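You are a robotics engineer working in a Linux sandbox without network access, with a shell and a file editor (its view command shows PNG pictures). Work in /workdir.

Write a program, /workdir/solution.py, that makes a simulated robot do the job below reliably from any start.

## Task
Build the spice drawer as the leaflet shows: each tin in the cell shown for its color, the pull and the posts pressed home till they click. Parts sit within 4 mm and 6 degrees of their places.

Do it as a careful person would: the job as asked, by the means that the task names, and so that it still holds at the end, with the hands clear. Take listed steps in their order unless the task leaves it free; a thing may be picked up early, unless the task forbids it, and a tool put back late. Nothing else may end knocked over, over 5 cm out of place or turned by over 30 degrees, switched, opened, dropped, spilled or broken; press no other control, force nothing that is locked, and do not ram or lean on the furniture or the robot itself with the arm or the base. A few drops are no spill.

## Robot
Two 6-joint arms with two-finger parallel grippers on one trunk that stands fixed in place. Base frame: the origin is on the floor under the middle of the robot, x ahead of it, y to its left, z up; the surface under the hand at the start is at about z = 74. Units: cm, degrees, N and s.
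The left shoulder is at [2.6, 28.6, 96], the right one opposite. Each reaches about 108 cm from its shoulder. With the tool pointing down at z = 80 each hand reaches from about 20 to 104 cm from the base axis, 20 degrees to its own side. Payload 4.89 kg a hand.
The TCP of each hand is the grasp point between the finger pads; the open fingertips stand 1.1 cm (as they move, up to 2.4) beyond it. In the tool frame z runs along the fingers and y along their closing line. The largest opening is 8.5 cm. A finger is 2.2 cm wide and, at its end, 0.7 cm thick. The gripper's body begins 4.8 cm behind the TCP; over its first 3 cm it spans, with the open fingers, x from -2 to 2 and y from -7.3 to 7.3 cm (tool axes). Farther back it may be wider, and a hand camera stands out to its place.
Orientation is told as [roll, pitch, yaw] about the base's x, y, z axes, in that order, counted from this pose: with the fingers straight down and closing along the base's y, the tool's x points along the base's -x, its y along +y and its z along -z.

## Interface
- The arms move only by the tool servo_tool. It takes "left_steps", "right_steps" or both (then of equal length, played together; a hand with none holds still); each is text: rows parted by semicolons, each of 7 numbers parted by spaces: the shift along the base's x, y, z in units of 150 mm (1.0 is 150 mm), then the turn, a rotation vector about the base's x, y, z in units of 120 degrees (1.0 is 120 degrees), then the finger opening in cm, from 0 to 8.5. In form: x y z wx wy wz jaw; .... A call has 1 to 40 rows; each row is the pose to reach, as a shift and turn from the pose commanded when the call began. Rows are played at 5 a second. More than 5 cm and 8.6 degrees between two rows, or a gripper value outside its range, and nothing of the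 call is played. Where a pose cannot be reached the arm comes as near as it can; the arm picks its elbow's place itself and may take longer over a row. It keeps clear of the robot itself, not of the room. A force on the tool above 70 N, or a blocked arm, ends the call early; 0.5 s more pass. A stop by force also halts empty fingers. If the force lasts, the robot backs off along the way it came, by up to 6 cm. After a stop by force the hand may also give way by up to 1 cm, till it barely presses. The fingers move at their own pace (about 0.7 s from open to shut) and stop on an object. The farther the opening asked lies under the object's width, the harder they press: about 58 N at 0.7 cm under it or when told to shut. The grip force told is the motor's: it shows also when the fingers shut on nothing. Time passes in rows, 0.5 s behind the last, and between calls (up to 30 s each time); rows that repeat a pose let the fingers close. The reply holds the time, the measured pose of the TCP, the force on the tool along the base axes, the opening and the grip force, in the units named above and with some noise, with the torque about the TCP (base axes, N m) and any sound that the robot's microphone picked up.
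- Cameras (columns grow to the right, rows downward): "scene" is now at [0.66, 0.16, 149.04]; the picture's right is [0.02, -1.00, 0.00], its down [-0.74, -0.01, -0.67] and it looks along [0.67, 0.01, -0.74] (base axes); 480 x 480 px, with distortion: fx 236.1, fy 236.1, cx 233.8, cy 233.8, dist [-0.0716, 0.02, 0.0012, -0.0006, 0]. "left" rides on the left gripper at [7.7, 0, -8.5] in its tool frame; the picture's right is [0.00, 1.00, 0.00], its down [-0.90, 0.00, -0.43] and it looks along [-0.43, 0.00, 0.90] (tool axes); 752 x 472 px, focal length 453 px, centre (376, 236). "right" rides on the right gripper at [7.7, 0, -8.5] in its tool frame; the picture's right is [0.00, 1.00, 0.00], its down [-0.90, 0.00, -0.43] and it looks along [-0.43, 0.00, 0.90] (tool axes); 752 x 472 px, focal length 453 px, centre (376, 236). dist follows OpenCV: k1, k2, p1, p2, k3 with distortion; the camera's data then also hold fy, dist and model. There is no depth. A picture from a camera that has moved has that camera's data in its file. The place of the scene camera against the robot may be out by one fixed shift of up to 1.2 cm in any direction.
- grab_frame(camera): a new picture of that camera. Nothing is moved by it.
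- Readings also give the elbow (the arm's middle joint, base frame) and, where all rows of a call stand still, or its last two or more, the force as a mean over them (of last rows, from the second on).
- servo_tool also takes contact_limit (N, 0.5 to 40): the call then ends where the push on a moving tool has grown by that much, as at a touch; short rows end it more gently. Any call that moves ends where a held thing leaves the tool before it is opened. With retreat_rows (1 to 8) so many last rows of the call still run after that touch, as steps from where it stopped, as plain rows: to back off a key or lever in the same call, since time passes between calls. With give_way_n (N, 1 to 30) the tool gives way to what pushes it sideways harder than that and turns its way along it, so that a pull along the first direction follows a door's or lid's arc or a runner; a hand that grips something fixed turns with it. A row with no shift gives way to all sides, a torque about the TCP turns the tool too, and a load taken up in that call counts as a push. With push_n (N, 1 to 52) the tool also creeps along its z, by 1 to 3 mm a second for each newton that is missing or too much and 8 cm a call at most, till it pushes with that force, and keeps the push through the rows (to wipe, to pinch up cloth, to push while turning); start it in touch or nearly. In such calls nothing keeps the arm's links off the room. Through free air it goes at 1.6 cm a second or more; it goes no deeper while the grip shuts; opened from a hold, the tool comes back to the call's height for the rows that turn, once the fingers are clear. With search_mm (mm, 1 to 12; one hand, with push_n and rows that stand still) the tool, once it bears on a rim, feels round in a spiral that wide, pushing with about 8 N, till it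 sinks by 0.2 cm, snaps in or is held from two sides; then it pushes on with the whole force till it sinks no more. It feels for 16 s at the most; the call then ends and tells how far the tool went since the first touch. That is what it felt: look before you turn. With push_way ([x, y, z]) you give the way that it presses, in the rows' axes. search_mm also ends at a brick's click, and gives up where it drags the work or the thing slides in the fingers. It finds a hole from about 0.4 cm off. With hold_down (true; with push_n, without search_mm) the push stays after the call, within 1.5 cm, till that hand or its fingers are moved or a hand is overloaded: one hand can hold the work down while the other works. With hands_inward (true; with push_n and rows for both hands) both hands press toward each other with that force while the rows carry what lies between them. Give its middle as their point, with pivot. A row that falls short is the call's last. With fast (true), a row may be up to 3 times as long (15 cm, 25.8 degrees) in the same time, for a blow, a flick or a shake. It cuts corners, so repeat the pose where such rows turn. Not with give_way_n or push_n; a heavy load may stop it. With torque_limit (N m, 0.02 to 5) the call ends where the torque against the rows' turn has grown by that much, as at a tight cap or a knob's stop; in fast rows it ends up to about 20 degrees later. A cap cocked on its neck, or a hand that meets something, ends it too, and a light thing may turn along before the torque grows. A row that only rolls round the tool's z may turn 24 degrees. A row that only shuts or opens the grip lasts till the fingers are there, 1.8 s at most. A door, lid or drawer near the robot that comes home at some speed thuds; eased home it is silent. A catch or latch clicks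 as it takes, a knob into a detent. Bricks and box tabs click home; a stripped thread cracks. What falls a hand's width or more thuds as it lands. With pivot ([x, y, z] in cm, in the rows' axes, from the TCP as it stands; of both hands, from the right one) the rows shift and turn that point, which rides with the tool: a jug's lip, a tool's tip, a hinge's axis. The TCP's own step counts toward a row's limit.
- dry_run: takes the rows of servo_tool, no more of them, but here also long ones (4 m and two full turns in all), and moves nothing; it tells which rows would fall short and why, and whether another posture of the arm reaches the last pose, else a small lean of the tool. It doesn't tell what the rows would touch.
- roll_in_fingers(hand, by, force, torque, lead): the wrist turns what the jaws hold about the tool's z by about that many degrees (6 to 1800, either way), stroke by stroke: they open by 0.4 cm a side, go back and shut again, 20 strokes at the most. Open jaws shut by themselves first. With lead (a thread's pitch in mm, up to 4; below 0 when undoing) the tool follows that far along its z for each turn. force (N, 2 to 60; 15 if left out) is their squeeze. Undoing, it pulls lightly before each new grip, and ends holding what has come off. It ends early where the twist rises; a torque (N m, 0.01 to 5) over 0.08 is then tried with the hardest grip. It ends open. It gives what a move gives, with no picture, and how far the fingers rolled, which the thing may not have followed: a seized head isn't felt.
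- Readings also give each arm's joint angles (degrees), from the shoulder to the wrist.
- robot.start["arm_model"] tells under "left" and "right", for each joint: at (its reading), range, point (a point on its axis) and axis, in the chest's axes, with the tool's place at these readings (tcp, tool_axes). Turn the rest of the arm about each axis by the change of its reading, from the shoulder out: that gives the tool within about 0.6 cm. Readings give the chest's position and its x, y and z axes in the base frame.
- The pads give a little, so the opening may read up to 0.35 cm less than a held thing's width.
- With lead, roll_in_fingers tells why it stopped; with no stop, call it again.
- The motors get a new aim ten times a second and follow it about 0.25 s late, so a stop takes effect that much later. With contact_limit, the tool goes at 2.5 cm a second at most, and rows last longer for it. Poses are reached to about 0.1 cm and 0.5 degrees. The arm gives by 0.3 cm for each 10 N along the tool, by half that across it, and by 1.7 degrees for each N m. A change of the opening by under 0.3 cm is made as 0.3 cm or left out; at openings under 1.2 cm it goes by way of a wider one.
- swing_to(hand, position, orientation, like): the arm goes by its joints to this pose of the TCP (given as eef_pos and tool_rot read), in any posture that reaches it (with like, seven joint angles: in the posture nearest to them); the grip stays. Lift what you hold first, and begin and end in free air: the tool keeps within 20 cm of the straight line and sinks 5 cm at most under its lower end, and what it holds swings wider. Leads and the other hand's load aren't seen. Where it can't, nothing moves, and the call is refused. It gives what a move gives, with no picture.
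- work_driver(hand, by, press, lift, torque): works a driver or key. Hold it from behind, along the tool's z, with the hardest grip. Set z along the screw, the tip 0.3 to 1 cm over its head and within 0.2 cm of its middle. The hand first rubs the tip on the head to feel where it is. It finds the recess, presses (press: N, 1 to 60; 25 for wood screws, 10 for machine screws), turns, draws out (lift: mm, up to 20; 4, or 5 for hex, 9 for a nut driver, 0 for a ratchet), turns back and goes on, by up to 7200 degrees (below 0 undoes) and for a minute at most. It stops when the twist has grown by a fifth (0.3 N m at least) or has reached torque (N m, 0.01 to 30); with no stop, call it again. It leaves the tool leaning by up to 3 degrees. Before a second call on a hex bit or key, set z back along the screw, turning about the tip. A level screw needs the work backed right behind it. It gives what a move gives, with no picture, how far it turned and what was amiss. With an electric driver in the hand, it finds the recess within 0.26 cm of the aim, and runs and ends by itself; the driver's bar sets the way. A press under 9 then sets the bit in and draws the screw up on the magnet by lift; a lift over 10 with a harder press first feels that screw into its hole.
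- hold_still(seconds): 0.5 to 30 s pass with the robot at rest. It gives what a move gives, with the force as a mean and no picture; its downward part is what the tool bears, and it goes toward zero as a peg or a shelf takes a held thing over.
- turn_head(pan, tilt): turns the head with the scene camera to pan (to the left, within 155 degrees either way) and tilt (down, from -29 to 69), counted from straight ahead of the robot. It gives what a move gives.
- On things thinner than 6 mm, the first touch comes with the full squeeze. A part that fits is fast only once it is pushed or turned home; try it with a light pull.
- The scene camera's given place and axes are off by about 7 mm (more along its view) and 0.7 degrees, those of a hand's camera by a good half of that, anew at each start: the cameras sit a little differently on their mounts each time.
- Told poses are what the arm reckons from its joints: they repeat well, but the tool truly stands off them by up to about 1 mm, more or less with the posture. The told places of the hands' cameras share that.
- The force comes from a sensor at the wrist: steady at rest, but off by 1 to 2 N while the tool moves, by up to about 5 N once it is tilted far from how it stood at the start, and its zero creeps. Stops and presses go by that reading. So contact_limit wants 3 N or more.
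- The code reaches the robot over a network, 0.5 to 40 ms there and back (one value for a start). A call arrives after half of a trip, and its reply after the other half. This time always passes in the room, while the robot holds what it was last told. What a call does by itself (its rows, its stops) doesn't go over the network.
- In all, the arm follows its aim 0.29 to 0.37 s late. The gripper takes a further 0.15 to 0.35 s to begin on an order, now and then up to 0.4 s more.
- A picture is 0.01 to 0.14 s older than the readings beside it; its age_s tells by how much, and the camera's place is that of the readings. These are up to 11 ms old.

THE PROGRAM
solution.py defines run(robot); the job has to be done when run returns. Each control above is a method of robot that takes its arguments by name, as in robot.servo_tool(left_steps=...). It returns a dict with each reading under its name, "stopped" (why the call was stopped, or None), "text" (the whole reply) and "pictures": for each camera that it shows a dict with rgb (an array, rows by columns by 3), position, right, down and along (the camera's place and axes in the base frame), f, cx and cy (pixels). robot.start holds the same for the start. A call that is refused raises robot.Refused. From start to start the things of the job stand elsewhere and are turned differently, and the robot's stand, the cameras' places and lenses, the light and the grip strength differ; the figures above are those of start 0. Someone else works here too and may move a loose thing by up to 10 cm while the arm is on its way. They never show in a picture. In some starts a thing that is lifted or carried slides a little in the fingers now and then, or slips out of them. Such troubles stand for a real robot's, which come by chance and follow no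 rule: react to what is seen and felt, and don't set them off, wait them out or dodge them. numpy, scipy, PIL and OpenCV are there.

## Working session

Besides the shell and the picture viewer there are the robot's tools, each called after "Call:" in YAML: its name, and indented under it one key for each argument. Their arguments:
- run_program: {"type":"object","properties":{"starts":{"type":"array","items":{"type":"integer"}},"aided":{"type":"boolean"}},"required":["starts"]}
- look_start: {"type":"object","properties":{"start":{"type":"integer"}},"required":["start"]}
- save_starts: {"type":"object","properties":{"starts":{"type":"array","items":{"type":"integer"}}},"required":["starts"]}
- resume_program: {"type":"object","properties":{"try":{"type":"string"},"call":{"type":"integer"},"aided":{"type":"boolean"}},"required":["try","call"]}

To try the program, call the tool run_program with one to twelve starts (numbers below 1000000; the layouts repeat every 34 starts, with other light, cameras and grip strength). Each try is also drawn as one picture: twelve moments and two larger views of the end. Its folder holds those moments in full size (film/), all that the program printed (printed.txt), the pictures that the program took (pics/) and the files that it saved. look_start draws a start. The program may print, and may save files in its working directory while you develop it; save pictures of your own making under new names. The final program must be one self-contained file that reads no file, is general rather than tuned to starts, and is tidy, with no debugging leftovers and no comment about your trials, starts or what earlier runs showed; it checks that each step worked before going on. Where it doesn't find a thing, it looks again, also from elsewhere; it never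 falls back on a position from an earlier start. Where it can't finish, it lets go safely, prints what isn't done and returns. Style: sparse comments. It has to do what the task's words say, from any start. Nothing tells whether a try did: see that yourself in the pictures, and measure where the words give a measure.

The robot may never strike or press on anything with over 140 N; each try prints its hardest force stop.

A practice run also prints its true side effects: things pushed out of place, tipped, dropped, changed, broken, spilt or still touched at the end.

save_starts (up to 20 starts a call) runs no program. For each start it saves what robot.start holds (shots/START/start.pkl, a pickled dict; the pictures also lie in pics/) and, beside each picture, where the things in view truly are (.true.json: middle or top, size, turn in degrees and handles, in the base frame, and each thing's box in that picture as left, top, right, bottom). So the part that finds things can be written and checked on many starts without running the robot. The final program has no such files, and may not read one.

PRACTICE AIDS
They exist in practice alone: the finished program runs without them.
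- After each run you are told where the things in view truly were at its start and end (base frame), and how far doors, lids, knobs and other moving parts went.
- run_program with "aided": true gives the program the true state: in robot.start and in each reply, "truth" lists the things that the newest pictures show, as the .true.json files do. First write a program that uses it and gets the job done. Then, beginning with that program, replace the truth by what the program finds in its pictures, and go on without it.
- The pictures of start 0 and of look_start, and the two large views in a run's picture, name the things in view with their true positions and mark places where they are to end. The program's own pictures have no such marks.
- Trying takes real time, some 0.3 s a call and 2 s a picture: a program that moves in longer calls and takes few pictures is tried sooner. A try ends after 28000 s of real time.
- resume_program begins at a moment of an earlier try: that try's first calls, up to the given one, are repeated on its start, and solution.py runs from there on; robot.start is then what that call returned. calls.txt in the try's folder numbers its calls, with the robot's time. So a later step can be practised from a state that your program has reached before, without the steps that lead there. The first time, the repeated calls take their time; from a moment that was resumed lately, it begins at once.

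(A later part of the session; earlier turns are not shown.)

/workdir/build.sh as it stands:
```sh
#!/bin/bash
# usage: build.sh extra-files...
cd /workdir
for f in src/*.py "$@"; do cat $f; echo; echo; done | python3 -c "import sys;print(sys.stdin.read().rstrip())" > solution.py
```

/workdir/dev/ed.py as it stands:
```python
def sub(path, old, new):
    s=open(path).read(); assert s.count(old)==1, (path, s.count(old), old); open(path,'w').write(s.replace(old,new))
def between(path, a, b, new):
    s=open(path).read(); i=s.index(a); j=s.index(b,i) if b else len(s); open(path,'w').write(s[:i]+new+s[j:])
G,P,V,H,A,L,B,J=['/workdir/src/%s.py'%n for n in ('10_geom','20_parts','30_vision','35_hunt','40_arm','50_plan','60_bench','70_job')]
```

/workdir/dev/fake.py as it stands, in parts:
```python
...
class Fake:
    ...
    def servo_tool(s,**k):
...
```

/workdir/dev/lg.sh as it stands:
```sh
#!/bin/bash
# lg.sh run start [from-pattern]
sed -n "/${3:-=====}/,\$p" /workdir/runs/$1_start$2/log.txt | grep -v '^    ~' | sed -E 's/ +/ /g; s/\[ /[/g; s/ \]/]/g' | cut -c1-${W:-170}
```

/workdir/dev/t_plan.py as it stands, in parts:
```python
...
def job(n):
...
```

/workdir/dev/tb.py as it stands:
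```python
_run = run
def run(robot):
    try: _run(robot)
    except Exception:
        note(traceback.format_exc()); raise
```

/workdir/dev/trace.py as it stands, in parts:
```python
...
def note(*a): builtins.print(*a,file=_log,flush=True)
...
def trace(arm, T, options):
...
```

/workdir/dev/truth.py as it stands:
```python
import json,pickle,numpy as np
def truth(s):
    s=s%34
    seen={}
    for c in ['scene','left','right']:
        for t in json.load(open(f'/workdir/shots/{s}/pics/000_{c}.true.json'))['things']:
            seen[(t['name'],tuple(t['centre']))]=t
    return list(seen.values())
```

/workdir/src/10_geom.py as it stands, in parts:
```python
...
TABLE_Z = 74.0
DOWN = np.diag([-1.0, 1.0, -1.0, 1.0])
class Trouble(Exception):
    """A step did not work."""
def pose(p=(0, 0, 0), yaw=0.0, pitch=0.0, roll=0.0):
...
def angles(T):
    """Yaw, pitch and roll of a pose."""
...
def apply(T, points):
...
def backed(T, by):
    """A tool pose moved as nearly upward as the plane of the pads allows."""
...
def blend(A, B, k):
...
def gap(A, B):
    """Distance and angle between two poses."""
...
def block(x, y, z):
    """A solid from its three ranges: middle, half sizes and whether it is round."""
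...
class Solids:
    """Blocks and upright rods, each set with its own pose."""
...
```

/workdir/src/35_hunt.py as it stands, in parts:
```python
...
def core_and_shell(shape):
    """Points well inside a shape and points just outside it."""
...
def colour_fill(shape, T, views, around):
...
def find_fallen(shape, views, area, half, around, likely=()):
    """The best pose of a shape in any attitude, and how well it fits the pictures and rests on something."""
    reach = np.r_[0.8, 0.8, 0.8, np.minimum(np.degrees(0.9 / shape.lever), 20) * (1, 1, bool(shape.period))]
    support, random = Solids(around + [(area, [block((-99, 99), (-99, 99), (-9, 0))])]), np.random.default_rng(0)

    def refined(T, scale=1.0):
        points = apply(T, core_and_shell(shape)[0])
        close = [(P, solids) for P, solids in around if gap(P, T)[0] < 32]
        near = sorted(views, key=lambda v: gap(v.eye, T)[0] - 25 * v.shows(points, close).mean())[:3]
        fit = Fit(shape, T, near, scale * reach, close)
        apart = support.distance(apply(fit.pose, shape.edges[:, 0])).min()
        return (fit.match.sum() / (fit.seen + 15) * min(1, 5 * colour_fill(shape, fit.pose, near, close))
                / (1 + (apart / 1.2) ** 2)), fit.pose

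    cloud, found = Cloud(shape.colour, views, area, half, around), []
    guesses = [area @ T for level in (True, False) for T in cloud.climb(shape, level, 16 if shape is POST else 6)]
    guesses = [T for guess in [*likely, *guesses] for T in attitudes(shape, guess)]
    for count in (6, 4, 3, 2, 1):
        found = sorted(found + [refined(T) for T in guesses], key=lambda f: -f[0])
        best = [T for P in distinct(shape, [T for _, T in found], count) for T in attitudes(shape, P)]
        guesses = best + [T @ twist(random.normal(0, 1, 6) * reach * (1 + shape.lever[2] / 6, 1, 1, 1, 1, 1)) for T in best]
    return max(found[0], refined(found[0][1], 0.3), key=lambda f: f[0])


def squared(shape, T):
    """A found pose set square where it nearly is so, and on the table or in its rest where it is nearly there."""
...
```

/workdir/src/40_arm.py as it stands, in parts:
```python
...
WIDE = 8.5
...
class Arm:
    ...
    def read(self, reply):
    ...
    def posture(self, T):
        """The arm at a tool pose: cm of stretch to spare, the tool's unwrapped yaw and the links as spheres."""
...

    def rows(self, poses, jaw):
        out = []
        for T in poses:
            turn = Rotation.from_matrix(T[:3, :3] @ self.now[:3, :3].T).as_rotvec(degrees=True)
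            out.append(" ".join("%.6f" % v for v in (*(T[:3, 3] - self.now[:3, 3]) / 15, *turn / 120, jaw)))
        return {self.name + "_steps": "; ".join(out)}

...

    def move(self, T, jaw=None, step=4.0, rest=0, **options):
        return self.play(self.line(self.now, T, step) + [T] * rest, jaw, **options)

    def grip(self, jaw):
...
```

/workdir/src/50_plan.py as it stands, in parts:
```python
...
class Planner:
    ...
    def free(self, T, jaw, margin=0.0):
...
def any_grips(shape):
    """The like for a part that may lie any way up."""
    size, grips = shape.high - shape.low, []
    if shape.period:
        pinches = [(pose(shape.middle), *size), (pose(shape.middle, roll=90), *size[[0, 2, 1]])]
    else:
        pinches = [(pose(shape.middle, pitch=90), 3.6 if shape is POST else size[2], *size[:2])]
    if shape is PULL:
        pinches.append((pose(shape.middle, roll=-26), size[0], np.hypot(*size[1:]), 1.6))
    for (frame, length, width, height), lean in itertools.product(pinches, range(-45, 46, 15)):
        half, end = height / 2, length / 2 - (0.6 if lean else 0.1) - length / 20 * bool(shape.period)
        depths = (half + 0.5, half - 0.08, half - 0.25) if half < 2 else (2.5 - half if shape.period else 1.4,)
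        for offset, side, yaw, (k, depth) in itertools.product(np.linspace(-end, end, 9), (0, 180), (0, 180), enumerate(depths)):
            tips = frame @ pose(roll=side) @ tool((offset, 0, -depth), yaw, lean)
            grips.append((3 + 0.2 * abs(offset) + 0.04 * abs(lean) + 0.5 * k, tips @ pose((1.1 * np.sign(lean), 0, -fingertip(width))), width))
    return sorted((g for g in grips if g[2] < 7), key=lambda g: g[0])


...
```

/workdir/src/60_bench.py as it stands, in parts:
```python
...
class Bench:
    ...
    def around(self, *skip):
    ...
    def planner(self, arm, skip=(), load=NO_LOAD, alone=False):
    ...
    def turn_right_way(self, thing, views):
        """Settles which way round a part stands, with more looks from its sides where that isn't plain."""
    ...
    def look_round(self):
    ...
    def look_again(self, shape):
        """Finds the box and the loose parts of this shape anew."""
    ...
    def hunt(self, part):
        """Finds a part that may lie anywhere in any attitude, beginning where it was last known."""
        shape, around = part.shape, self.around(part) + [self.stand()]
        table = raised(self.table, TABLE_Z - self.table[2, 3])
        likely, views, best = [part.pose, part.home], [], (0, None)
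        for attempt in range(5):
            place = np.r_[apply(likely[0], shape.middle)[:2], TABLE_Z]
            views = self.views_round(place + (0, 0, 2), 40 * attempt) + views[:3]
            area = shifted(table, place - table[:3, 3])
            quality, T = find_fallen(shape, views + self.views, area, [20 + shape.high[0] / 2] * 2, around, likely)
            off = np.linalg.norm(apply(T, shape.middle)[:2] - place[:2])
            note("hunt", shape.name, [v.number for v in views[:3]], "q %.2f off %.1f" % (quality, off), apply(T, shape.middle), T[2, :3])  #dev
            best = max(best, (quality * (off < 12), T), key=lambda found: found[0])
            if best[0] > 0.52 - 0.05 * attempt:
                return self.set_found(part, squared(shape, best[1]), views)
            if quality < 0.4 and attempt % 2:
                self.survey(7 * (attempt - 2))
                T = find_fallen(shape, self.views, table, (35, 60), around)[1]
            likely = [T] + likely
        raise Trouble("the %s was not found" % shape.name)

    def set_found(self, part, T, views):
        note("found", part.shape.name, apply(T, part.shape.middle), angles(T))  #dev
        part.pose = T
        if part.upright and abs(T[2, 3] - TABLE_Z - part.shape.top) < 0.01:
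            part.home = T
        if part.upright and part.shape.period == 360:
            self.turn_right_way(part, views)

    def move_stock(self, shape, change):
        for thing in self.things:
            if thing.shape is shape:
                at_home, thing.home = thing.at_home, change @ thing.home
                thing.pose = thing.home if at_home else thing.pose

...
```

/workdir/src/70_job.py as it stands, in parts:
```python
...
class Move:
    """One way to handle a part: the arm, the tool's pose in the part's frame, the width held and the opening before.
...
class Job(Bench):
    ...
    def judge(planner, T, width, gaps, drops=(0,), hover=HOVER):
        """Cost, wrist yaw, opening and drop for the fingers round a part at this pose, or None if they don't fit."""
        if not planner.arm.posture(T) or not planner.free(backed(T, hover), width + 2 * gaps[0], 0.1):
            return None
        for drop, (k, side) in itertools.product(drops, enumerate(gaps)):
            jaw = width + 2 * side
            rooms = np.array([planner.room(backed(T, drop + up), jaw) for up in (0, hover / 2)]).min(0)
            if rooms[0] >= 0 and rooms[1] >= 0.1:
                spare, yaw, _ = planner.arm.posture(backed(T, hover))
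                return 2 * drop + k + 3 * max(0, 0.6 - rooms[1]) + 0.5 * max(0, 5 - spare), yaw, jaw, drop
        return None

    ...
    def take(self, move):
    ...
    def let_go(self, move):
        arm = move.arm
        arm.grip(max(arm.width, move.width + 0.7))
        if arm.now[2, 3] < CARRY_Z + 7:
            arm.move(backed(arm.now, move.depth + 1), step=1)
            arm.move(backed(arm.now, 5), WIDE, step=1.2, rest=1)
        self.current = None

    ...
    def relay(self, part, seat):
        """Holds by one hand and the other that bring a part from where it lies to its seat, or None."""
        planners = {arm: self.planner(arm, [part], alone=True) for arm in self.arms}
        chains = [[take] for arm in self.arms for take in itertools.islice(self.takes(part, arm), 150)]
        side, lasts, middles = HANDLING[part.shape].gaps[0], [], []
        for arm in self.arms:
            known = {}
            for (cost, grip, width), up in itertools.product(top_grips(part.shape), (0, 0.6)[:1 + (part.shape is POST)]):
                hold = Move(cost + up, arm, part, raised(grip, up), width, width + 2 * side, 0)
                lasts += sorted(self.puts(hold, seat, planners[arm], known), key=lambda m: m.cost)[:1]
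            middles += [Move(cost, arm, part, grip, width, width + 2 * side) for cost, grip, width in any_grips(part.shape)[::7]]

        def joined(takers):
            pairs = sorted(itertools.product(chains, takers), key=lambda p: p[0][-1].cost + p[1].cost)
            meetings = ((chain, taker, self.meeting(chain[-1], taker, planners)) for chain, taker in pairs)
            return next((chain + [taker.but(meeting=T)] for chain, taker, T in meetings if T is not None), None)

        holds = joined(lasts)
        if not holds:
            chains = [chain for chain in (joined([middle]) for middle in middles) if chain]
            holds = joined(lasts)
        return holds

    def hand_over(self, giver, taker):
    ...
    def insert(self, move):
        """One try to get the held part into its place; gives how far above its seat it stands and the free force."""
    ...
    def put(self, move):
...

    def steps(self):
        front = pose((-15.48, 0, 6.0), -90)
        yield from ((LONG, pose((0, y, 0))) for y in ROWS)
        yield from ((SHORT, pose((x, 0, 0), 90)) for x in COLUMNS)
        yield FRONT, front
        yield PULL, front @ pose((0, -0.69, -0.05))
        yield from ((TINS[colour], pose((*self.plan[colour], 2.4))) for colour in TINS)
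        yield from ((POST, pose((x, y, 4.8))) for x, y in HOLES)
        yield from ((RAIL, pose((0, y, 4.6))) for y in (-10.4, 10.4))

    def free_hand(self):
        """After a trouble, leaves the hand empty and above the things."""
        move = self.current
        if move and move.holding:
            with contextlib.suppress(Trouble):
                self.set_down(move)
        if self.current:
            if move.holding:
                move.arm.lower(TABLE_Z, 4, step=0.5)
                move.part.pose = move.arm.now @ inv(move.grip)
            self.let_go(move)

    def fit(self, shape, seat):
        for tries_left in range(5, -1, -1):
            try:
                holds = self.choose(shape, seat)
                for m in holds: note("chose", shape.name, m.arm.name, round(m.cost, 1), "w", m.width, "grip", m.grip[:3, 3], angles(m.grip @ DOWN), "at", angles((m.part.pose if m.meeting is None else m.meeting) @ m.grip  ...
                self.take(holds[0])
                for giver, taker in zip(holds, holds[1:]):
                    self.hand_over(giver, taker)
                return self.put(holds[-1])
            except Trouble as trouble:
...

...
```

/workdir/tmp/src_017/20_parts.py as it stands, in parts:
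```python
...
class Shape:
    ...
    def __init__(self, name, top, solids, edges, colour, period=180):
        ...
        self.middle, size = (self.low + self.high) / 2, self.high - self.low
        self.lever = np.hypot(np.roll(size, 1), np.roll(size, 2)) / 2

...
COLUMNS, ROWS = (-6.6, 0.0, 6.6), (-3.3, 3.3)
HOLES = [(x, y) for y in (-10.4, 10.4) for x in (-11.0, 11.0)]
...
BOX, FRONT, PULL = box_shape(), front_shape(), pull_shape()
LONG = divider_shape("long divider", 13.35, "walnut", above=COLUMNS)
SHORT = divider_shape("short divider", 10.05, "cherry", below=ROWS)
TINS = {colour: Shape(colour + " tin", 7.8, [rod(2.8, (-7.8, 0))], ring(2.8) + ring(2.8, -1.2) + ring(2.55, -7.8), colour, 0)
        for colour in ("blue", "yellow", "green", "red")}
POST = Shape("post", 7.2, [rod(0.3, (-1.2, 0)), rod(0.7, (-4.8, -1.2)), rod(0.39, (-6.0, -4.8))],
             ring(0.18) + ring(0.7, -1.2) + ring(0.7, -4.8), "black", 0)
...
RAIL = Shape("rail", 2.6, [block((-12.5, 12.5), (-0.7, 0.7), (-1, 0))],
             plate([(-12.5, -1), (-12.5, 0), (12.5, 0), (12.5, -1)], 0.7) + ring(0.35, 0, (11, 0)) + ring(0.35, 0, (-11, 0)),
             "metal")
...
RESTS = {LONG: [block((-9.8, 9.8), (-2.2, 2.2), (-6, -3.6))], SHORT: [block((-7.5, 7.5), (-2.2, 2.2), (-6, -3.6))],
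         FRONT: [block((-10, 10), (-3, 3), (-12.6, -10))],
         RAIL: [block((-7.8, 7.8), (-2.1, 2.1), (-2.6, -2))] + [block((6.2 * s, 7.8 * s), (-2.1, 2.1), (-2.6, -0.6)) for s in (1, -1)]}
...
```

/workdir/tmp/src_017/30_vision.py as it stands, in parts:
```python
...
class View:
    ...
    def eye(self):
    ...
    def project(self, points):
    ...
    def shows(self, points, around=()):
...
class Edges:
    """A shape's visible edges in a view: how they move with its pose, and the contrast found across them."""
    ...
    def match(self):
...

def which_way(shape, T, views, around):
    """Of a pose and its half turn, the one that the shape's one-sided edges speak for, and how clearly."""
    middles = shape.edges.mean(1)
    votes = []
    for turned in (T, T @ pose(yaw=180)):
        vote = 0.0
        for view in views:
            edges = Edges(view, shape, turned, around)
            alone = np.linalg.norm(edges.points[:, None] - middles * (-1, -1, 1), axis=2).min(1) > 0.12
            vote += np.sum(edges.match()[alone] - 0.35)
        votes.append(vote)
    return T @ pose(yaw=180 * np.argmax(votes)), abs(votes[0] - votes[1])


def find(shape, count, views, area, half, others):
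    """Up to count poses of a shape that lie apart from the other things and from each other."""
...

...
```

View /workdir/tmp/v.png

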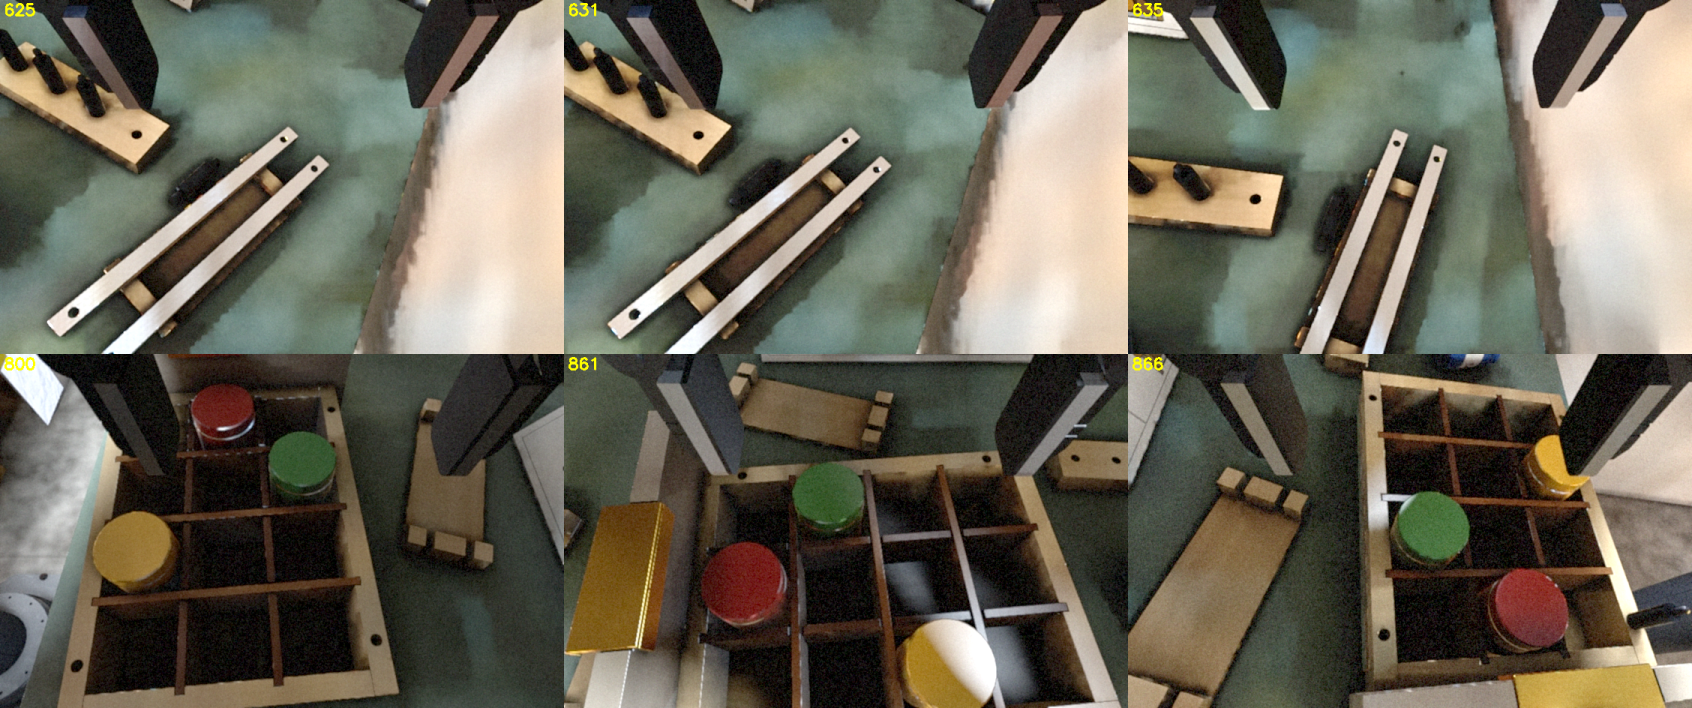

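```bash
cd /workdir; W=170 dev/lg.sh 019 21 | grep -E '^(=====|DROP|TROUBLE|hunt|found|chose|again|FAILED|box again| left| SLID|draw|sight)' | cut -c1-150 | head -60; cat dev/t_plan.py dev/fake.py | head -60; python3 -c "import mujoco" ; python3 -c "import pybullet"
```

```text
===== long divider
chose long divider left 4.9 w 0.6 grip [0.36 0. -0.16] [0. 15. 0.] at [98.43 15. -0.] 2.2 0
sight long divider #40 q 0.81 n 110 [-0.04 -0.01 -0.1]
DROP long divider 2 [86.91 4.19 93.33]
TROUBLE the long divider slipped out of the fingers
box again q 0.83 [-0.03 -0.01 -0. -0. 0. -0.02]
again long divider [0.02 -0. 0. 0. -0. 0.02]
hunt long divider ['#70', '#72', '#74'] q 0.53 off 3.4 [90.25 4.24 77.21] [0. -0.15 0.99]
found long divider [90.25 4.24 77.3] [98.28 -0. -0.03]
chose long divider left 4.1 w 0.6 grip [0.36 0. -0.16] [0. 15. 0.] at [98.27 15. -0.04] 2.2 0
sight long divider #77 q 0.74 n 106 [-0.01 0.38 -0.09]
 left 1.94
 SLID
 left 3.68
 left 3.1
TROUBLE the long divider would not go in
box again q 0.83 [0.09 0.03 0. -0. -0. -0.03]
again long divider [0.15 1.21 -0. 0. -0. -0.21]
again long divider [-0.21 0.01 0. 0.03 0. 0.26]
chose long divider left 5.5 w 0.6 grip [0.36 0. -0.16] [0. 15. 0.] at [98.44 15. 0.] 2.2 0
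sight long divider #165 q 0.83 n 106 [-0.03 -0. -0.09]
 left 0.02
===== long divider
chose long divider left 5.3 w 0.6 grip [0.52 0. -0.21] [0. 22. 0.] at [98.25 22. 0.] 2.2 0
sight long divider #189 q 0.52 n 105 [-0.06 -0.04 0.03]
 left 0.03
===== short divider
chose short divider left 1.0 w 0.6 grip [-5.5 0. -0.01] [0. -0. 0.] at [1.79 -0. -0.] 2.2 0
sight short divider #214 q 0.85 n 82 [-0.05 0.03 -0.04]
 left 4.63
 SLID
 left -0.08
===== short divider
chose short divider left 1.0 w 0.6 grip [-5.5 0. -0.01] [0. -0. 0.] at [1.8 -0. 0.] 2.2 0
sight short divider #257 q 0.86 n 82 [-0.03 -0.02 -0.]
TROUBLE the short divider slipped out of the fingers
box again q 0.82 [0.04 -0.04 0. 0. -0. -0.]
again short divider [-0.02 0.03 0. 0. 0. 0.07]
hunt short divider ['#283', '#285', '#287'] q 0.52 off 12.0 [77.87 34.31 77.25] [-0. 0.01 -1.]
found short divider [77.87 34.31 77.25] [1.84 0. 180.]
chose short divider left 5.7 w 0.6 grip [-3.02 -0. -5.37] [-0. 45. 180.] at [1.84 -45. -0.] 2.2 0
chose short divider right 6.6 w 0.6 grip [-0.7 0. -0.19] [180. 30. 0.] at [90. -52.5 0.] 2.2 0
from data import *
import time
S.note=lambda *a:None
class R: pass
def job(n):
    r=R();r.start=pickle.load(open(f'/workdir/shots/{n}/start.pkl','rb'));J=S.Job(r)
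    J.table_doubt=0;J.plan={'red': (-9.9, 0.0), 'green': (-3.3, 6.6), 'blue': (9.9, 0.0), 'yellow': (3.3, -6.6)}
    fs=[f for f in sorted(glob.glob('/workdir/runs/*/bench.pkl')) if num(os.path.dirname(f))%34==n]
    if fs:
        J.table,J.leaflet,th=pickle.load(open(fs[-1],'rb'));names={s.name:s for s in [*S.STOCK,S.BOX,S.POST_RACK]}
        J.things=[S.Thing(names[k],T) for k,T in th]
    else:
        yaw=round(S.angles(J.table)[0]/15)*15;J.table=S.pose(J.table[:3,3],yaw)@S.pose((1.7,1.5,0))
        J.things=[S.Thing(s,T) for s,T in true_things(n)]
        far=max(S.apply(S.inv(J.table),S.apply(t.pose,[(13,0,0),(-13,0,0)]))[:,0].max() for t in J.things if t.shape is S.LONG)
        J.leaflet=J.table@S.pose((max(10,far+3),0,.5))
    J.box=[t for t in J.things if t.shape is S.BOX][0];return J
def fake(J,out):
    def play(self,poses,jaw=None,**k): self.now=poses[-1];return True
    S.Arm.play=play;S.Arm.look=lambda s:None;J.sight=J.look_again=lambda *a:None
    S.note=lambda *a:out.append('[draw %s %.1f %s>%s]'%(a[2][0],a[3],a[4],a[5])) if a[0]=='draw' else None
if __name__=='__main__':
  for n in map(int,sys.argv[1:]):
    J=job(n);out=[];t=time.time();fake(J,out)
    for sh,seat in J.steps():
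        if not J.stock(sh): out.append(sh.name[:2]+':?');continue
        try: m=J.choose(sh,seat)[0]
        except S.Trouble: out.append(sh.name[:2]+':NONE');p=J.stock(sh)[0];p.seat=seat
        else:
            m.part.seat=m.seat;J.use(m.arm);a=S.angles(m.grip@S.DOWN)
            if m.cost>3.5: out.append('%s%s%d'%(sh.name[0],m.arm.name[0].upper(),round(a[1]))+('/%d'%round(np.linalg.norm(m.grip[:2,3])) if sh is S.LONG else '')+('d%g'%m.drop if m.drop else '')+'(%.0f)'%m.cost)
        J.set_box(J.box.pose)
    print(n,' '.join(out),'%.0fs'%(time.time()-t),flush=True)
import sys,pickle,numpy as np
sys.path.insert(0,'/workdir');sys.path.insert(0,'/workdir/dev')
from truth import truth
import solution as S
from scipy.spatial.transform import Rotation
class Fake:
    def __init__(s,n):
        s.start=pickle.load(open(f'/workdir/shots/{n}/start.pkl','rb'));s.start['truth']=truth(n);s.r=dict(s.start);s.t=0
    def servo_tool(s,**k):
        for h in ('left','right'):
            if h+'_steps' in k:
                rows=[np.array(r.split(),float) for r in k[h+'_steps'].split(';')];v=rows[-1];s.t+=.2*len(rows)+.5
                ro,pi,ya=s.r[h+'_tool_rot'];T=S.tool(s.r[h+'_eef_pos'],ya,pi,ro)
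                T[:3,3]+=v[:3]*15;T[:3,:3]=Rotation.from_rotvec(v[3:6]*120,degrees=True).as_matrix()@T[:3,:3]
                s.r[h+'_eef_pos']=T[:3,3];s.r[h+'_tool_rot']=S.angles(T@S.DOWN)[::-1];s.r['text']='t: %.1f'%s.t
        return s.r
    def grab_frame(s,camera): return s.start
if __name__=='__main__':
    import os;os.chdir('/workdir/tmp')
    for n in map(int,sys.argv[1:]): print('=====',n);S.run(Fake(n))Traceback (most recent call last):
  File "<string>", line 1, in <module>
    import pybullet
ModuleNotFoundError: No module named 'pybullet'
```

View /workdir/tmp/v.png

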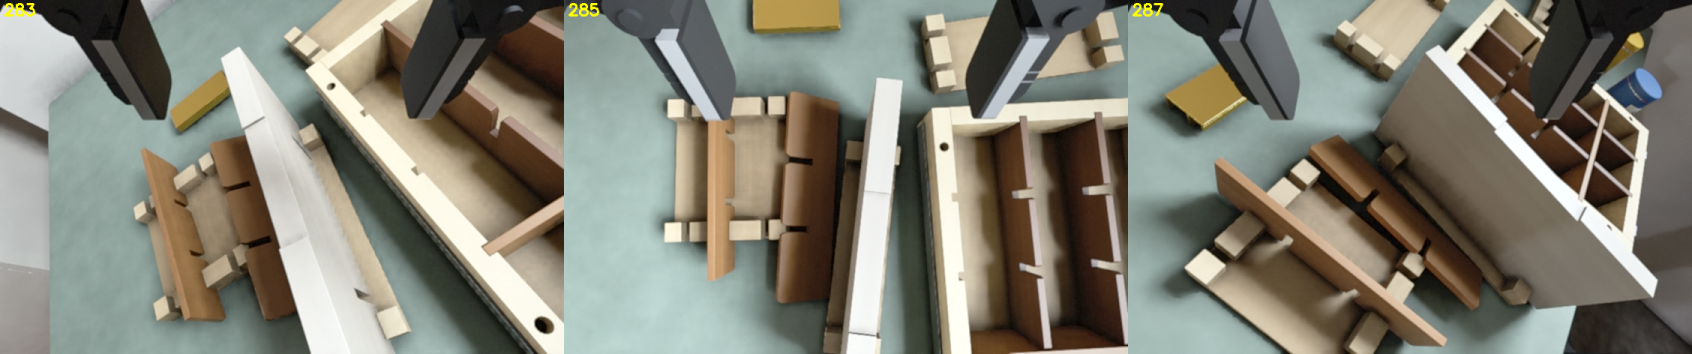

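```bash
cd /workdir; python3 - <<'E'
import sys;sys.path.insert(0,'dev')
from ed import *
between(A,'    def rows(self','    def move(self','''    def row(self, T):
        turn = Rotation.from_matrix(T[:3, :3] @ self.now[:3, :3].T).as_rotvec(degrees=True)
        return np.r_[T[:3, 3] - self.now[:3, 3], turn]

    def play(self, poses, jaw=None, **options):
        """Plays the poses as rows, in as few calls as may be; tells whether the last one was reached without a stop."""
        self.jaw = self.jaw if jaw is None else jaw
        while poses:
            rows = np.array([self.row(T) for T in poses[:40]])
            steps = np.linalg.norm(np.diff(rows, axis=0, prepend=0).reshape(-1, 2, 3), axis=2)
            n = np.argmax(np.r_[np.any(steps > (4.9, 8.5), axis=1), True])
            if not n:
                poses = [blend(self.now, poses[0], 0.5)] + poses
                continue
            text = "; ".join(" ".join("%.6f" % v for v in (*row[:3] / 15, *row[3:] / 120, self.jaw)) for row in rows[:n])
            try:
                self.read(self.robot.servo_tool(**{self.name + "_steps": text}, **options))
            except self.robot.Refused as refusal:
                raise Trouble("the %s arm refused a move (%s)" % (self.name, refusal))
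            trace(self, poses[n - 1], options)  #dev
            distance, angle = gap(self.now, poses[n - 1])
            if self.stopped or distance > 0.6 or angle > 2.5:
                return False
            poses = poses[n:]
        return True

''')
sub(H,'''random = Solids(around + [(area, [block((-99, 99), (-99, 99), (-9, 0))])]), np.random.default_rng(0)
''','''random = Solids(around + [(area, [block((-99, 99), (-99, 99), (-9, 0))])]), np.random.default_rng(0)
    twins = Solids([(P, solids) for P, solids in around if solids is shape.solids])
''')
sub(H,'''        apart = support.distance(apply(fit.pose, shape.edges[:, 0])).min()
        return (fit.match.sum() / (fit.seen + 15) * min(1, 5 * colour_fill(shape, fit.pose, near, close))
                / (1 + (apart / 1.2) ** 2)), fit.pose''','''        afloat = support.distance(apply(fit.pose, shape.edges[:, 0])).min()
        own = np.mean(twins.distance(apply(fit.pose, core_and_shell(shape)[0])) > 0.1)
        return (fit.match.sum() / (fit.seen + 15) * min(1, 5 * colour_fill(shape, fit.pose, near, close)) * own
                / (1 + (afloat / 1.2) ** 2)), fit.pose''')
between(V,'def which_way','def find(','''def which_way(shape, T, views, around):
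    """Of a pose and its reverse, the one that the shape's one-sided edges speak for, and how clearly."""
    middles = apply(shape.reverse, shape.edges.mean(1))
    poses, votes = (T, T @ shape.reverse), [0.0, 0.0]
    for (k, turned), view in itertools.product(enumerate(poses), views):
        edges = Edges(view, shape, turned, around)
        votes[k] += np.sum(edges.match()[cdist(edges.points, middles).min(1) > 0.12] - 0.35)
    return poses[np.argmax(votes)], abs(votes[0] - votes[1])


''')
sub(P,'''        self.lever = np.hypot''','''        self.reverse = pose(yaw=180) if period == 360 else pose((0, 0, self.low[2]), roll=180)
        self.lever = np.hypot''')
E
sed -n 1,30p dev/t_d1.py | head -5; grep -n "which_way\|turn_right_way" src/*.py
```

```text
from data import *
ims=[]
for n,k,box in ((17,7,(130,290,400,472)),(8,7,(150,60,420,242)),(8,7,(260,200,530,382)),(17,2,(340,110,610,292))):
    d='/workdir/runs/018_start%d'%n;V=runviews(d);groups,spots,things,table=pickle.load(open(d+'/drops.pkl','rb'))
    im=pic(V[int(groups[k][0][1:])].file)['rgb'][::-1,::-1,::-1].astype(float)
src/30_vision.py:338:def which_way(shape, T, views, around):
src/60_bench.py:158:    def turn_right_way(self, thing, views):
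src/60_bench.py:162:            T, margin = which_way(thing.shape, thing.pose, views, around)
src/60_bench.py:209:        self.turn_right_way(self.box, close)
src/60_bench.py:211:            self.turn_right_way(self.stock(shape)[0], self.views + close)
src/60_bench.py:283:            self.turn_right_way(part, views)
```

```bash
cd /workdir; python3 - <<'E'
import sys;sys.path.insert(0,'dev')
from ed import *
between(B,'    def set_found','    def move_stock','''    def set_found(self, part, T, views):
        shape = part.shape
        if shape in (LONG, SHORT):
            T, margin = which_way(shape, T, views, self.around(part))
            note("which way up", round(margin, 1))  #dev
        part.pose = T = squared(shape, T)
        note("found", shape.name, apply(T, shape.middle), angles(T))  #dev
        if part.upright and abs(T[2, 3] - TABLE_Z - shape.top) < 0.01 and (shape not in RESTS or gap(T, part.home)[0] < 6):
            part.home = T
        if part.upright and shape.period == 360:
            self.turn_right_way(part, views)

''')
sub(B,'self.set_found(part, squared(shape, best[1]), views)','self.set_found(part, best[1], views)')
sub(L,'''        pinches = [(pose(shape.middle, pitch=90), 3.6 if shape is POST else size[2], *size[:2])]
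''','''        pinches = [(pose(shape.middle, pitch=90), 3.6 if shape is POST else size[2], *size[:2]),
                   (pose(shape.middle, pitch=90) @ pose(yaw=90), 1.4, size[2], size[0])]
''')
sub(L,"if g[2] < 7)","if g[2] < 8)")
sub(J,'''        if not planner.arm.posture(T) or not planner.free(backed(T, hover), width + 2 * gaps[0], 0.1):
            return None
        for drop, (k, side) in itertools.product(drops, enumerate(gaps)):
            jaw = width + 2 * side
''','''        jaws = [min(width + 2 * side, WIDE) for side in gaps]
        if not planner.arm.posture(T) or not planner.free(backed(T, hover), jaws[0], 0.1):
            return None
        for drop, (k, jaw) in itertools.product(drops, enumerate(jaws)):
''')
sub(J,"Move(cost, arm, part, grip, width, width + 2 * side) for cost","Move(cost, arm, part, grip, width, min(width + 2 * side, WIDE)) for cost")
sub(J,"arm.grip(max(arm.width, move.width + 0.7))","arm.grip(min(max(arm.width, move.width + 0.7), WIDE))")
between(J,'    def steps(self)','    def free_hand','''    def stages(self):
        """The leaflet's steps, each with the shapes and seats of its parts."""
        front = pose((-15.48, 0, 6.0), -90)
        return [[(LONG, pose((0, y, 0))) for y in ROWS],
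                [(SHORT, pose((x, 0, 0), 90)) for x in COLUMNS],
                [(FRONT, front)],
                [(PULL, front @ pose((0, -0.69, -0.05)))],
                [(TINS[colour], pose((*self.plan[colour], 2.4))) for colour in TINS],
                [(POST, pose((x, y, 4.8))) for x, y in HOLES],
                [(RAIL, pose((0, y, 4.6))) for y in (-10.4, 10.4)]]

''')
between(J,'    def fit(self, shape, seat)','def run(robot)','''    def fit(self, holds):
        for m in holds: note("chose", m.shape.name, m.arm.name, round(m.cost, 1), "w", m.width, "grip", m.grip[:3, 3], angles(m.grip @ DOWN), "at", angles((m.part.pose if m.meeting is None else m.meeting) @ m.grip @ DOWN), round(m.jaw, 1), m.drop)  #dev
        self.take(holds[0])
        for giver, taker in zip(holds, holds[1:]):
            self.hand_over(giver, taker)
        self.put(holds[-1])

    def fit_all(self, stage):
        """Fits the parts of one step; a part that can't be got hold of waits for the others."""
        troubles = 0
        while stage:
            (shape, seat), holds = stage[0], None
            note("=====", shape.name)  #dev
            try:
                holds = self.choose(shape, seat)
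                self.fit(holds)
                stage = stage[1:]
            except Trouble as trouble:
                note("TROUBLE", trouble)  #dev
                troubles += 1
                self.free_hand()
                if troubles > 8:
                    raise
                self.look_again(shape)
                stage = stage if holds else stage[1:] + stage[:1]

    def build(self):
        self.look_round()
        for stage in self.stages():
            self.fit_all(stage)


''')
open('dev/tb.py','w').write('''_run = run
def run(robot):
    try: _run(robot)
    except Exception:
        note(traceback.format_exc()); raise
_dumps = []
def _state(job):
    return dict(table=job.table, leaflet=job.leaflet, plan=job.plan, things=[(t.shape.name, t.pose, t.home, t.at_home, t.seat) for t in job.things],
                arms=[a.now for a in job.arms], busy=job.busy and job.busy.name, survey=[v.number for v in job.views], n=_n[0])
def _dump(kind, job, **k):
    _dumps.append(dict(kind=kind, **_state(job), **k)); pickle.dump(_dumps, open('states.pkl', 'wb'))
_choose, _hunt = Job.choose, Job.hunt
def choose(self, shape, seat):
    _dump('choose', self, shape=shape.name, seat=seat); return _choose(self, shape, seat)
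def hunt(self, part):
    _dump('hunt', self, part=self.things.index(part)); return _hunt(self, part)
Job.choose, Job.hunt = choose, hunt
''')
for f in ('t_plan','t_rescue'):
    s=open('dev/%s.py'%f).read().replace('J.steps()','sum(J.stages(),[])');open('dev/%s.py'%f,'w').write(s)
E
./build.sh dev/trace.py dev/tb.py; cd dev; python3 t_plan.py 0 17; python3 t_rescue.py post,blue 0 8
```

```text
0 lR30/6(8) 7s
17 lL22/1(4) 7s
0 bl90:rl(3s) po90:r(3s) po90:rl(5s)
8 bl90:rl(4s) po90:rl(6s) po90:rl(5s)
```

```bash
cd /workdir/dev; cat > t_rest.py <<'E'
from data import *
d='/workdir/runs/019_start8';V=runviews(d);table,leaf,th=pickle.load(open(d+'/bench.pkl','rb'))
def rest(x,y,top,combs):
    return [S.block((-x,x),(-y,y),(-top,.6-top))]+[S.block((s*(x-1.6),s*x),c,(-top,h-top)) for s in (1,-1) for c,h in combs]
R={'long divider':rest(9.8,2.2,6,[((-2.2,2.2),2.4)]),'short divider':rest(7.5,2.2,6,[((-2.2,2.2),2.4)]),'front':rest(10,3,12.6,[((1,3),2.6),((-3,-1),2.6)]),'rail':S.RESTS[S.RAIL]}
ims=[]
for name in R:
    Ts=[T for k,T in th if k==name];c=np.mean([T[:3,3] for T in Ts],0);c[2]=75
    P=np.concatenate([S.apply(T,[(x,0,-3) for x in (-11,11)]) for T in Ts]);P[:,2]=75
    vs=[v for k,v in V.items() if k>1130 and v.shows(P).all()]
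    for v in sorted(vs,key=lambda v:np.linalg.norm(v.eye[:3,3]-c))[:2]:
        im=cv2.resize(cv2.imread(v.file),None,fx=3,fy=3,interpolation=cv2.INTER_CUBIC);im=(255*(im/255.)**.7).astype(np.uint8)
        for T in Ts:
            for b in R[name]:
                q=S.apply(T,b[:3]+b[3:6]*np.array([(1,1,1),(1,-1,1),(-1,-1,1),(-1,1,1)]));cv2.polylines(im,[np.round((v.project(q)+.5)*3-.5).astype(np.int32)],True,(0,0,255),1,cv2.LINE_AA)
        ims.append(cv2.resize(cv2.getRectSubPix(im,(800,800),tuple(map(float,v.project(c[None])[0]*3))),(480,480),interpolation=cv2.INTER_AREA))
while len(ims)%4: ims.append(ims[0]*0)
cv2.imwrite('../tmp/v.png',np.vstack([np.hstack(ims[i:i+4]) for i in range(0,len(ims),4)]))
E
python3 t_rest.py
```

```text
(no output)
```

View /workdir/tmp/v.png

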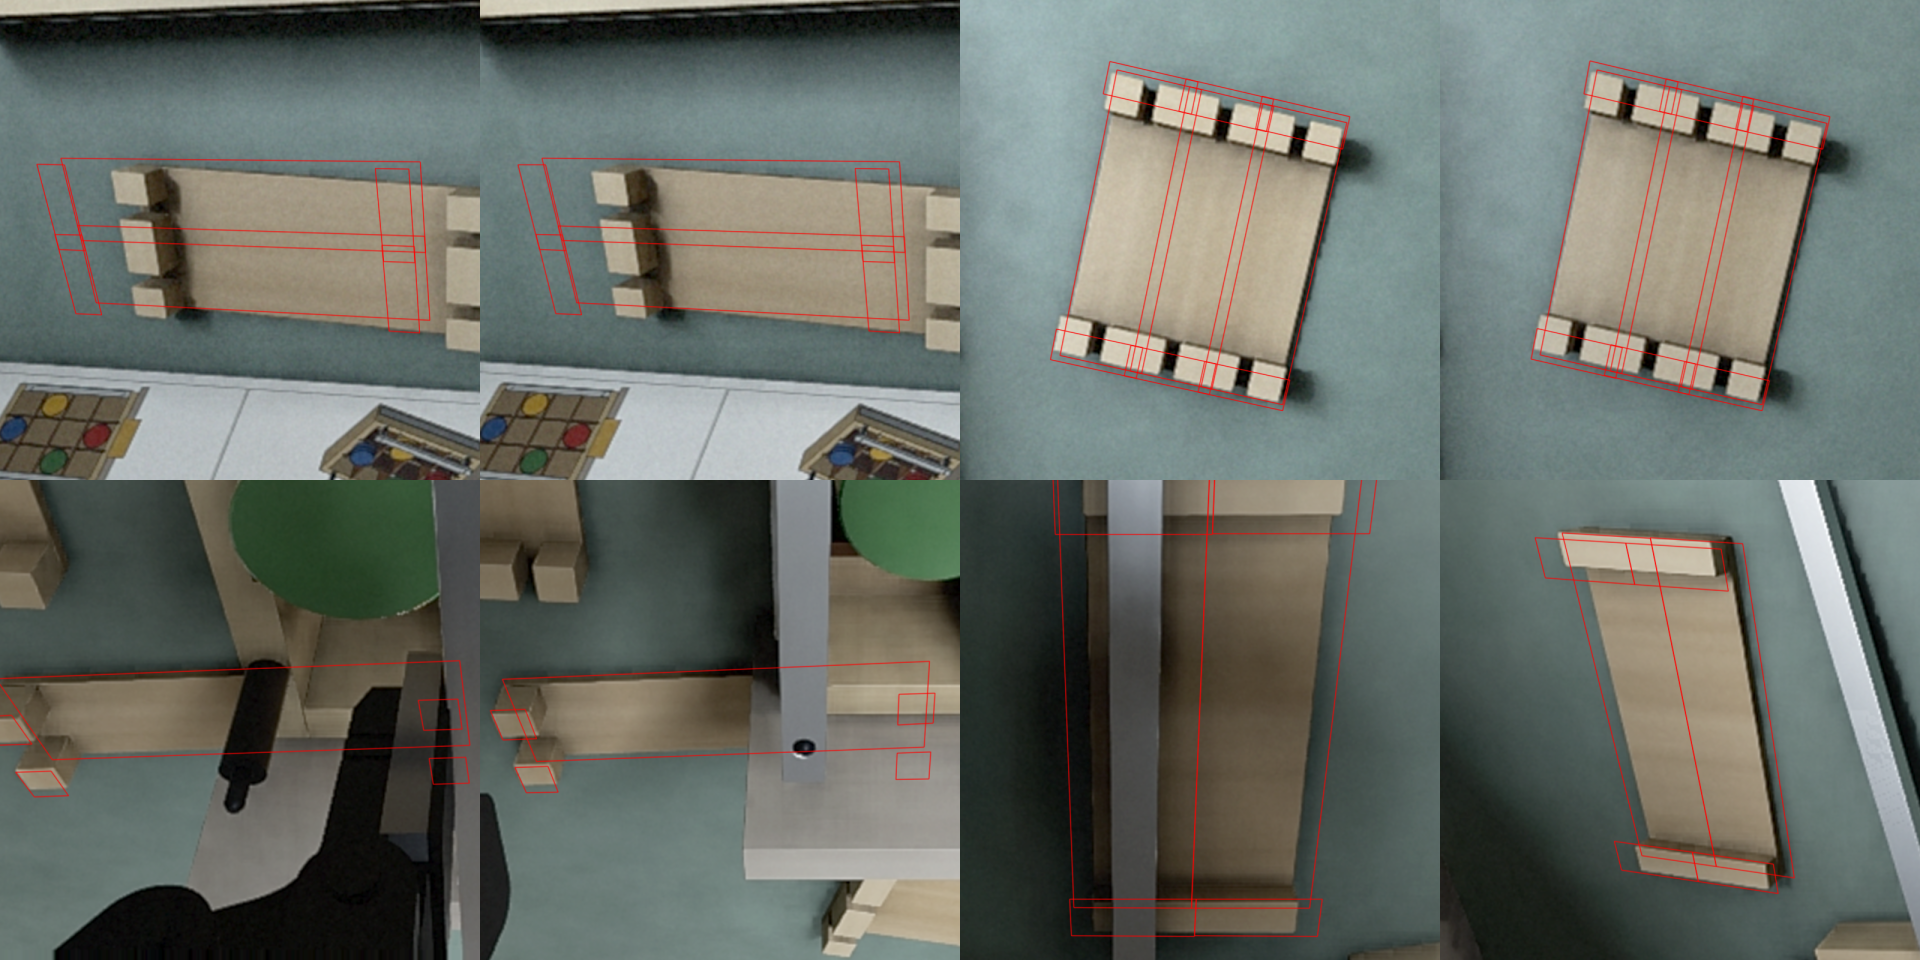

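```bash
cd /workdir/dev; sed -i "s/^d=.*/ims=[]\nfor run,lo,hi in (('019_start8',0,45),('019_start8',55,80),('019_start8',140,180),('017_start1',0,45),('017_start1',100,900),('017_start5',0,45),('017_start22',0,45),('017_start23',0,45)):\n  d='\/workdir\/runs\/'+run;V=runviews(d);table,leaf,th=pickle.load(open(d+'\/bench.pkl','rb'));exec(BODY)/" t_rest.py; python3 - <<'E'
from data import *
def rest(x,y,top,combs):
    return [S.block((-x,x),(-y,y),(-top,.6-top))]+[S.block((s*(x-1.8),s*x),c,(-top,h-top)) for s in (1,-1) for c,h in combs]
R=rest(9.8,2.2,6,[((-2.2,2.2),2.4)]);name='long divider';ims=[]
for run,lo,hi in (('019_start8',0,45),('019_start8',55,80),('019_start8',140,180),('019_start0',0,45),('019_start0',200,900),('019_start3',0,45),('019_start2',0,45),('019_start17',0,45)):
    d='/workdir/runs/'+run;V=runviews(d);table,leaf,th=pickle.load(open(d+'/bench.pkl','rb'))
    Ts=[T for k,T in th if k==name];c=np.mean([T[:3,3] for T in Ts],0);c[2]=75
    P=np.concatenate([S.apply(T,[(x,0,-3) for x in (-10,10)]) for T in Ts]);P[:,2]=75
    vs=[v for k,v in V.items() if lo<k<hi and v.shows(P).all()]
    for v in sorted(vs,key=lambda v:np.linalg.norm(v.eye[:3,3]-c))[:1]:
        im=cv2.resize(cv2.imread(v.file),None,fx=3,fy=3,interpolation=cv2.INTER_CUBIC);im=(255*(im/255.)**.7).astype(np.uint8)
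        for T in Ts:
            for b in R:
                q=S.apply(T,b[:3]+b[3:6]*np.array([(1,1,1),(1,-1,1),(-1,-1,1),(-1,1,1)]));cv2.polylines(im,[np.round((v.project(q)+.5)*3-.5).astype(np.int32)],True,(0,0,255),1,cv2.LINE_AA)
        ims.append(cv2.resize(cv2.getRectSubPix(im,(1000,1000),tuple(map(float,v.project(c[None])[0]*3))),(400,400),interpolation=cv2.INTER_AREA));cv2.putText(ims[-1],run[4:]+v.number,(5,20),0,.6,(0,255,255),2)
while len(ims)%4: ims.append(ims[0]*0)
cv2.imwrite('../tmp/v.png',np.vstack([np.hstack(ims[i:i+4]) for i in range(0,len(ims),4)]))
E
rm t_rest.py
```

```text
bash:  6997 Killed                     python3 - <<'E'
from data import *
def rest(x,y,top,combs):
    return [S.block((-x,x),(-y,y),(-top,.6-top))]+[S.block((s*(x-1.8),s*x),c,(-top,h-top)) for s in (1,-1) for c,h in combs]
R=rest(9.8,2.2,6,[((-2.2,2.2),2.4)]);name='long divider';ims=[]
for run,lo,hi in (('019_start8',0,45),('019_start8',55,80),('019_start8',140,180),('019_start0',0,45),('019_start0',200,900),('019_start3',0,45),('019_start2',0,45),('019_start17',0,45)):
    d='/workdir/runs/'+run;V=runviews(d);table,leaf,th=pickle.load(open(d+'/bench.pkl','rb'))
    Ts=[T for k,T in th if k==name];c=np.mean([T[:3,3] for T in Ts],0);c[2]=75
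    P=np.concatenate([S.apply(T,[(x,0,-3) for x in (-10,10)]) for T in Ts]);P[:,2]=75
    vs=[v for k,v in V.items() if lo<k<hi and v.shows(P).all()]
    for v in sorted(vs,key=lambda v:np.linalg.norm(v.eye[:3,3]-c))[:1]:
        im=cv2.resize(cv2.imread(v.file),None,fx=3,fy=3,interpolation=cv2.INTER_CUBIC);im=(255*(im/255.)**.7).astype(np.uint8)
        for T in Ts:
            for b in R:
                q=S.apply(T,b[:3]+b[3:6]*np.array([(1,1,1),(1,-1,1),(-1,-1,1),(-1,1,1)]));cv2.polylines(im,[np.round((v.project(q)+.5)*3-.5).astype(np.int32)],True,(0,0,255),1,cv2.LINE_AA)
        ims.append(cv2.resize(cv2.getRectSubPix(im,(1000,1000),tuple(map(float,v.project(c[None])[0]*3))),(400,400),interpolation=cv2.INTER_AREA));cv2.putText(ims[-1],run[4:]+v.number,(5,20),0,.6,(0,255,255),2)
while len(ims)%4: ims.append(ims[0]*0)
cv2.imwrite('../tmp/v.png',np.vstack([np.hstack(ims[i:i+4]) for i in range(0,len(ims),4)]))
E
```

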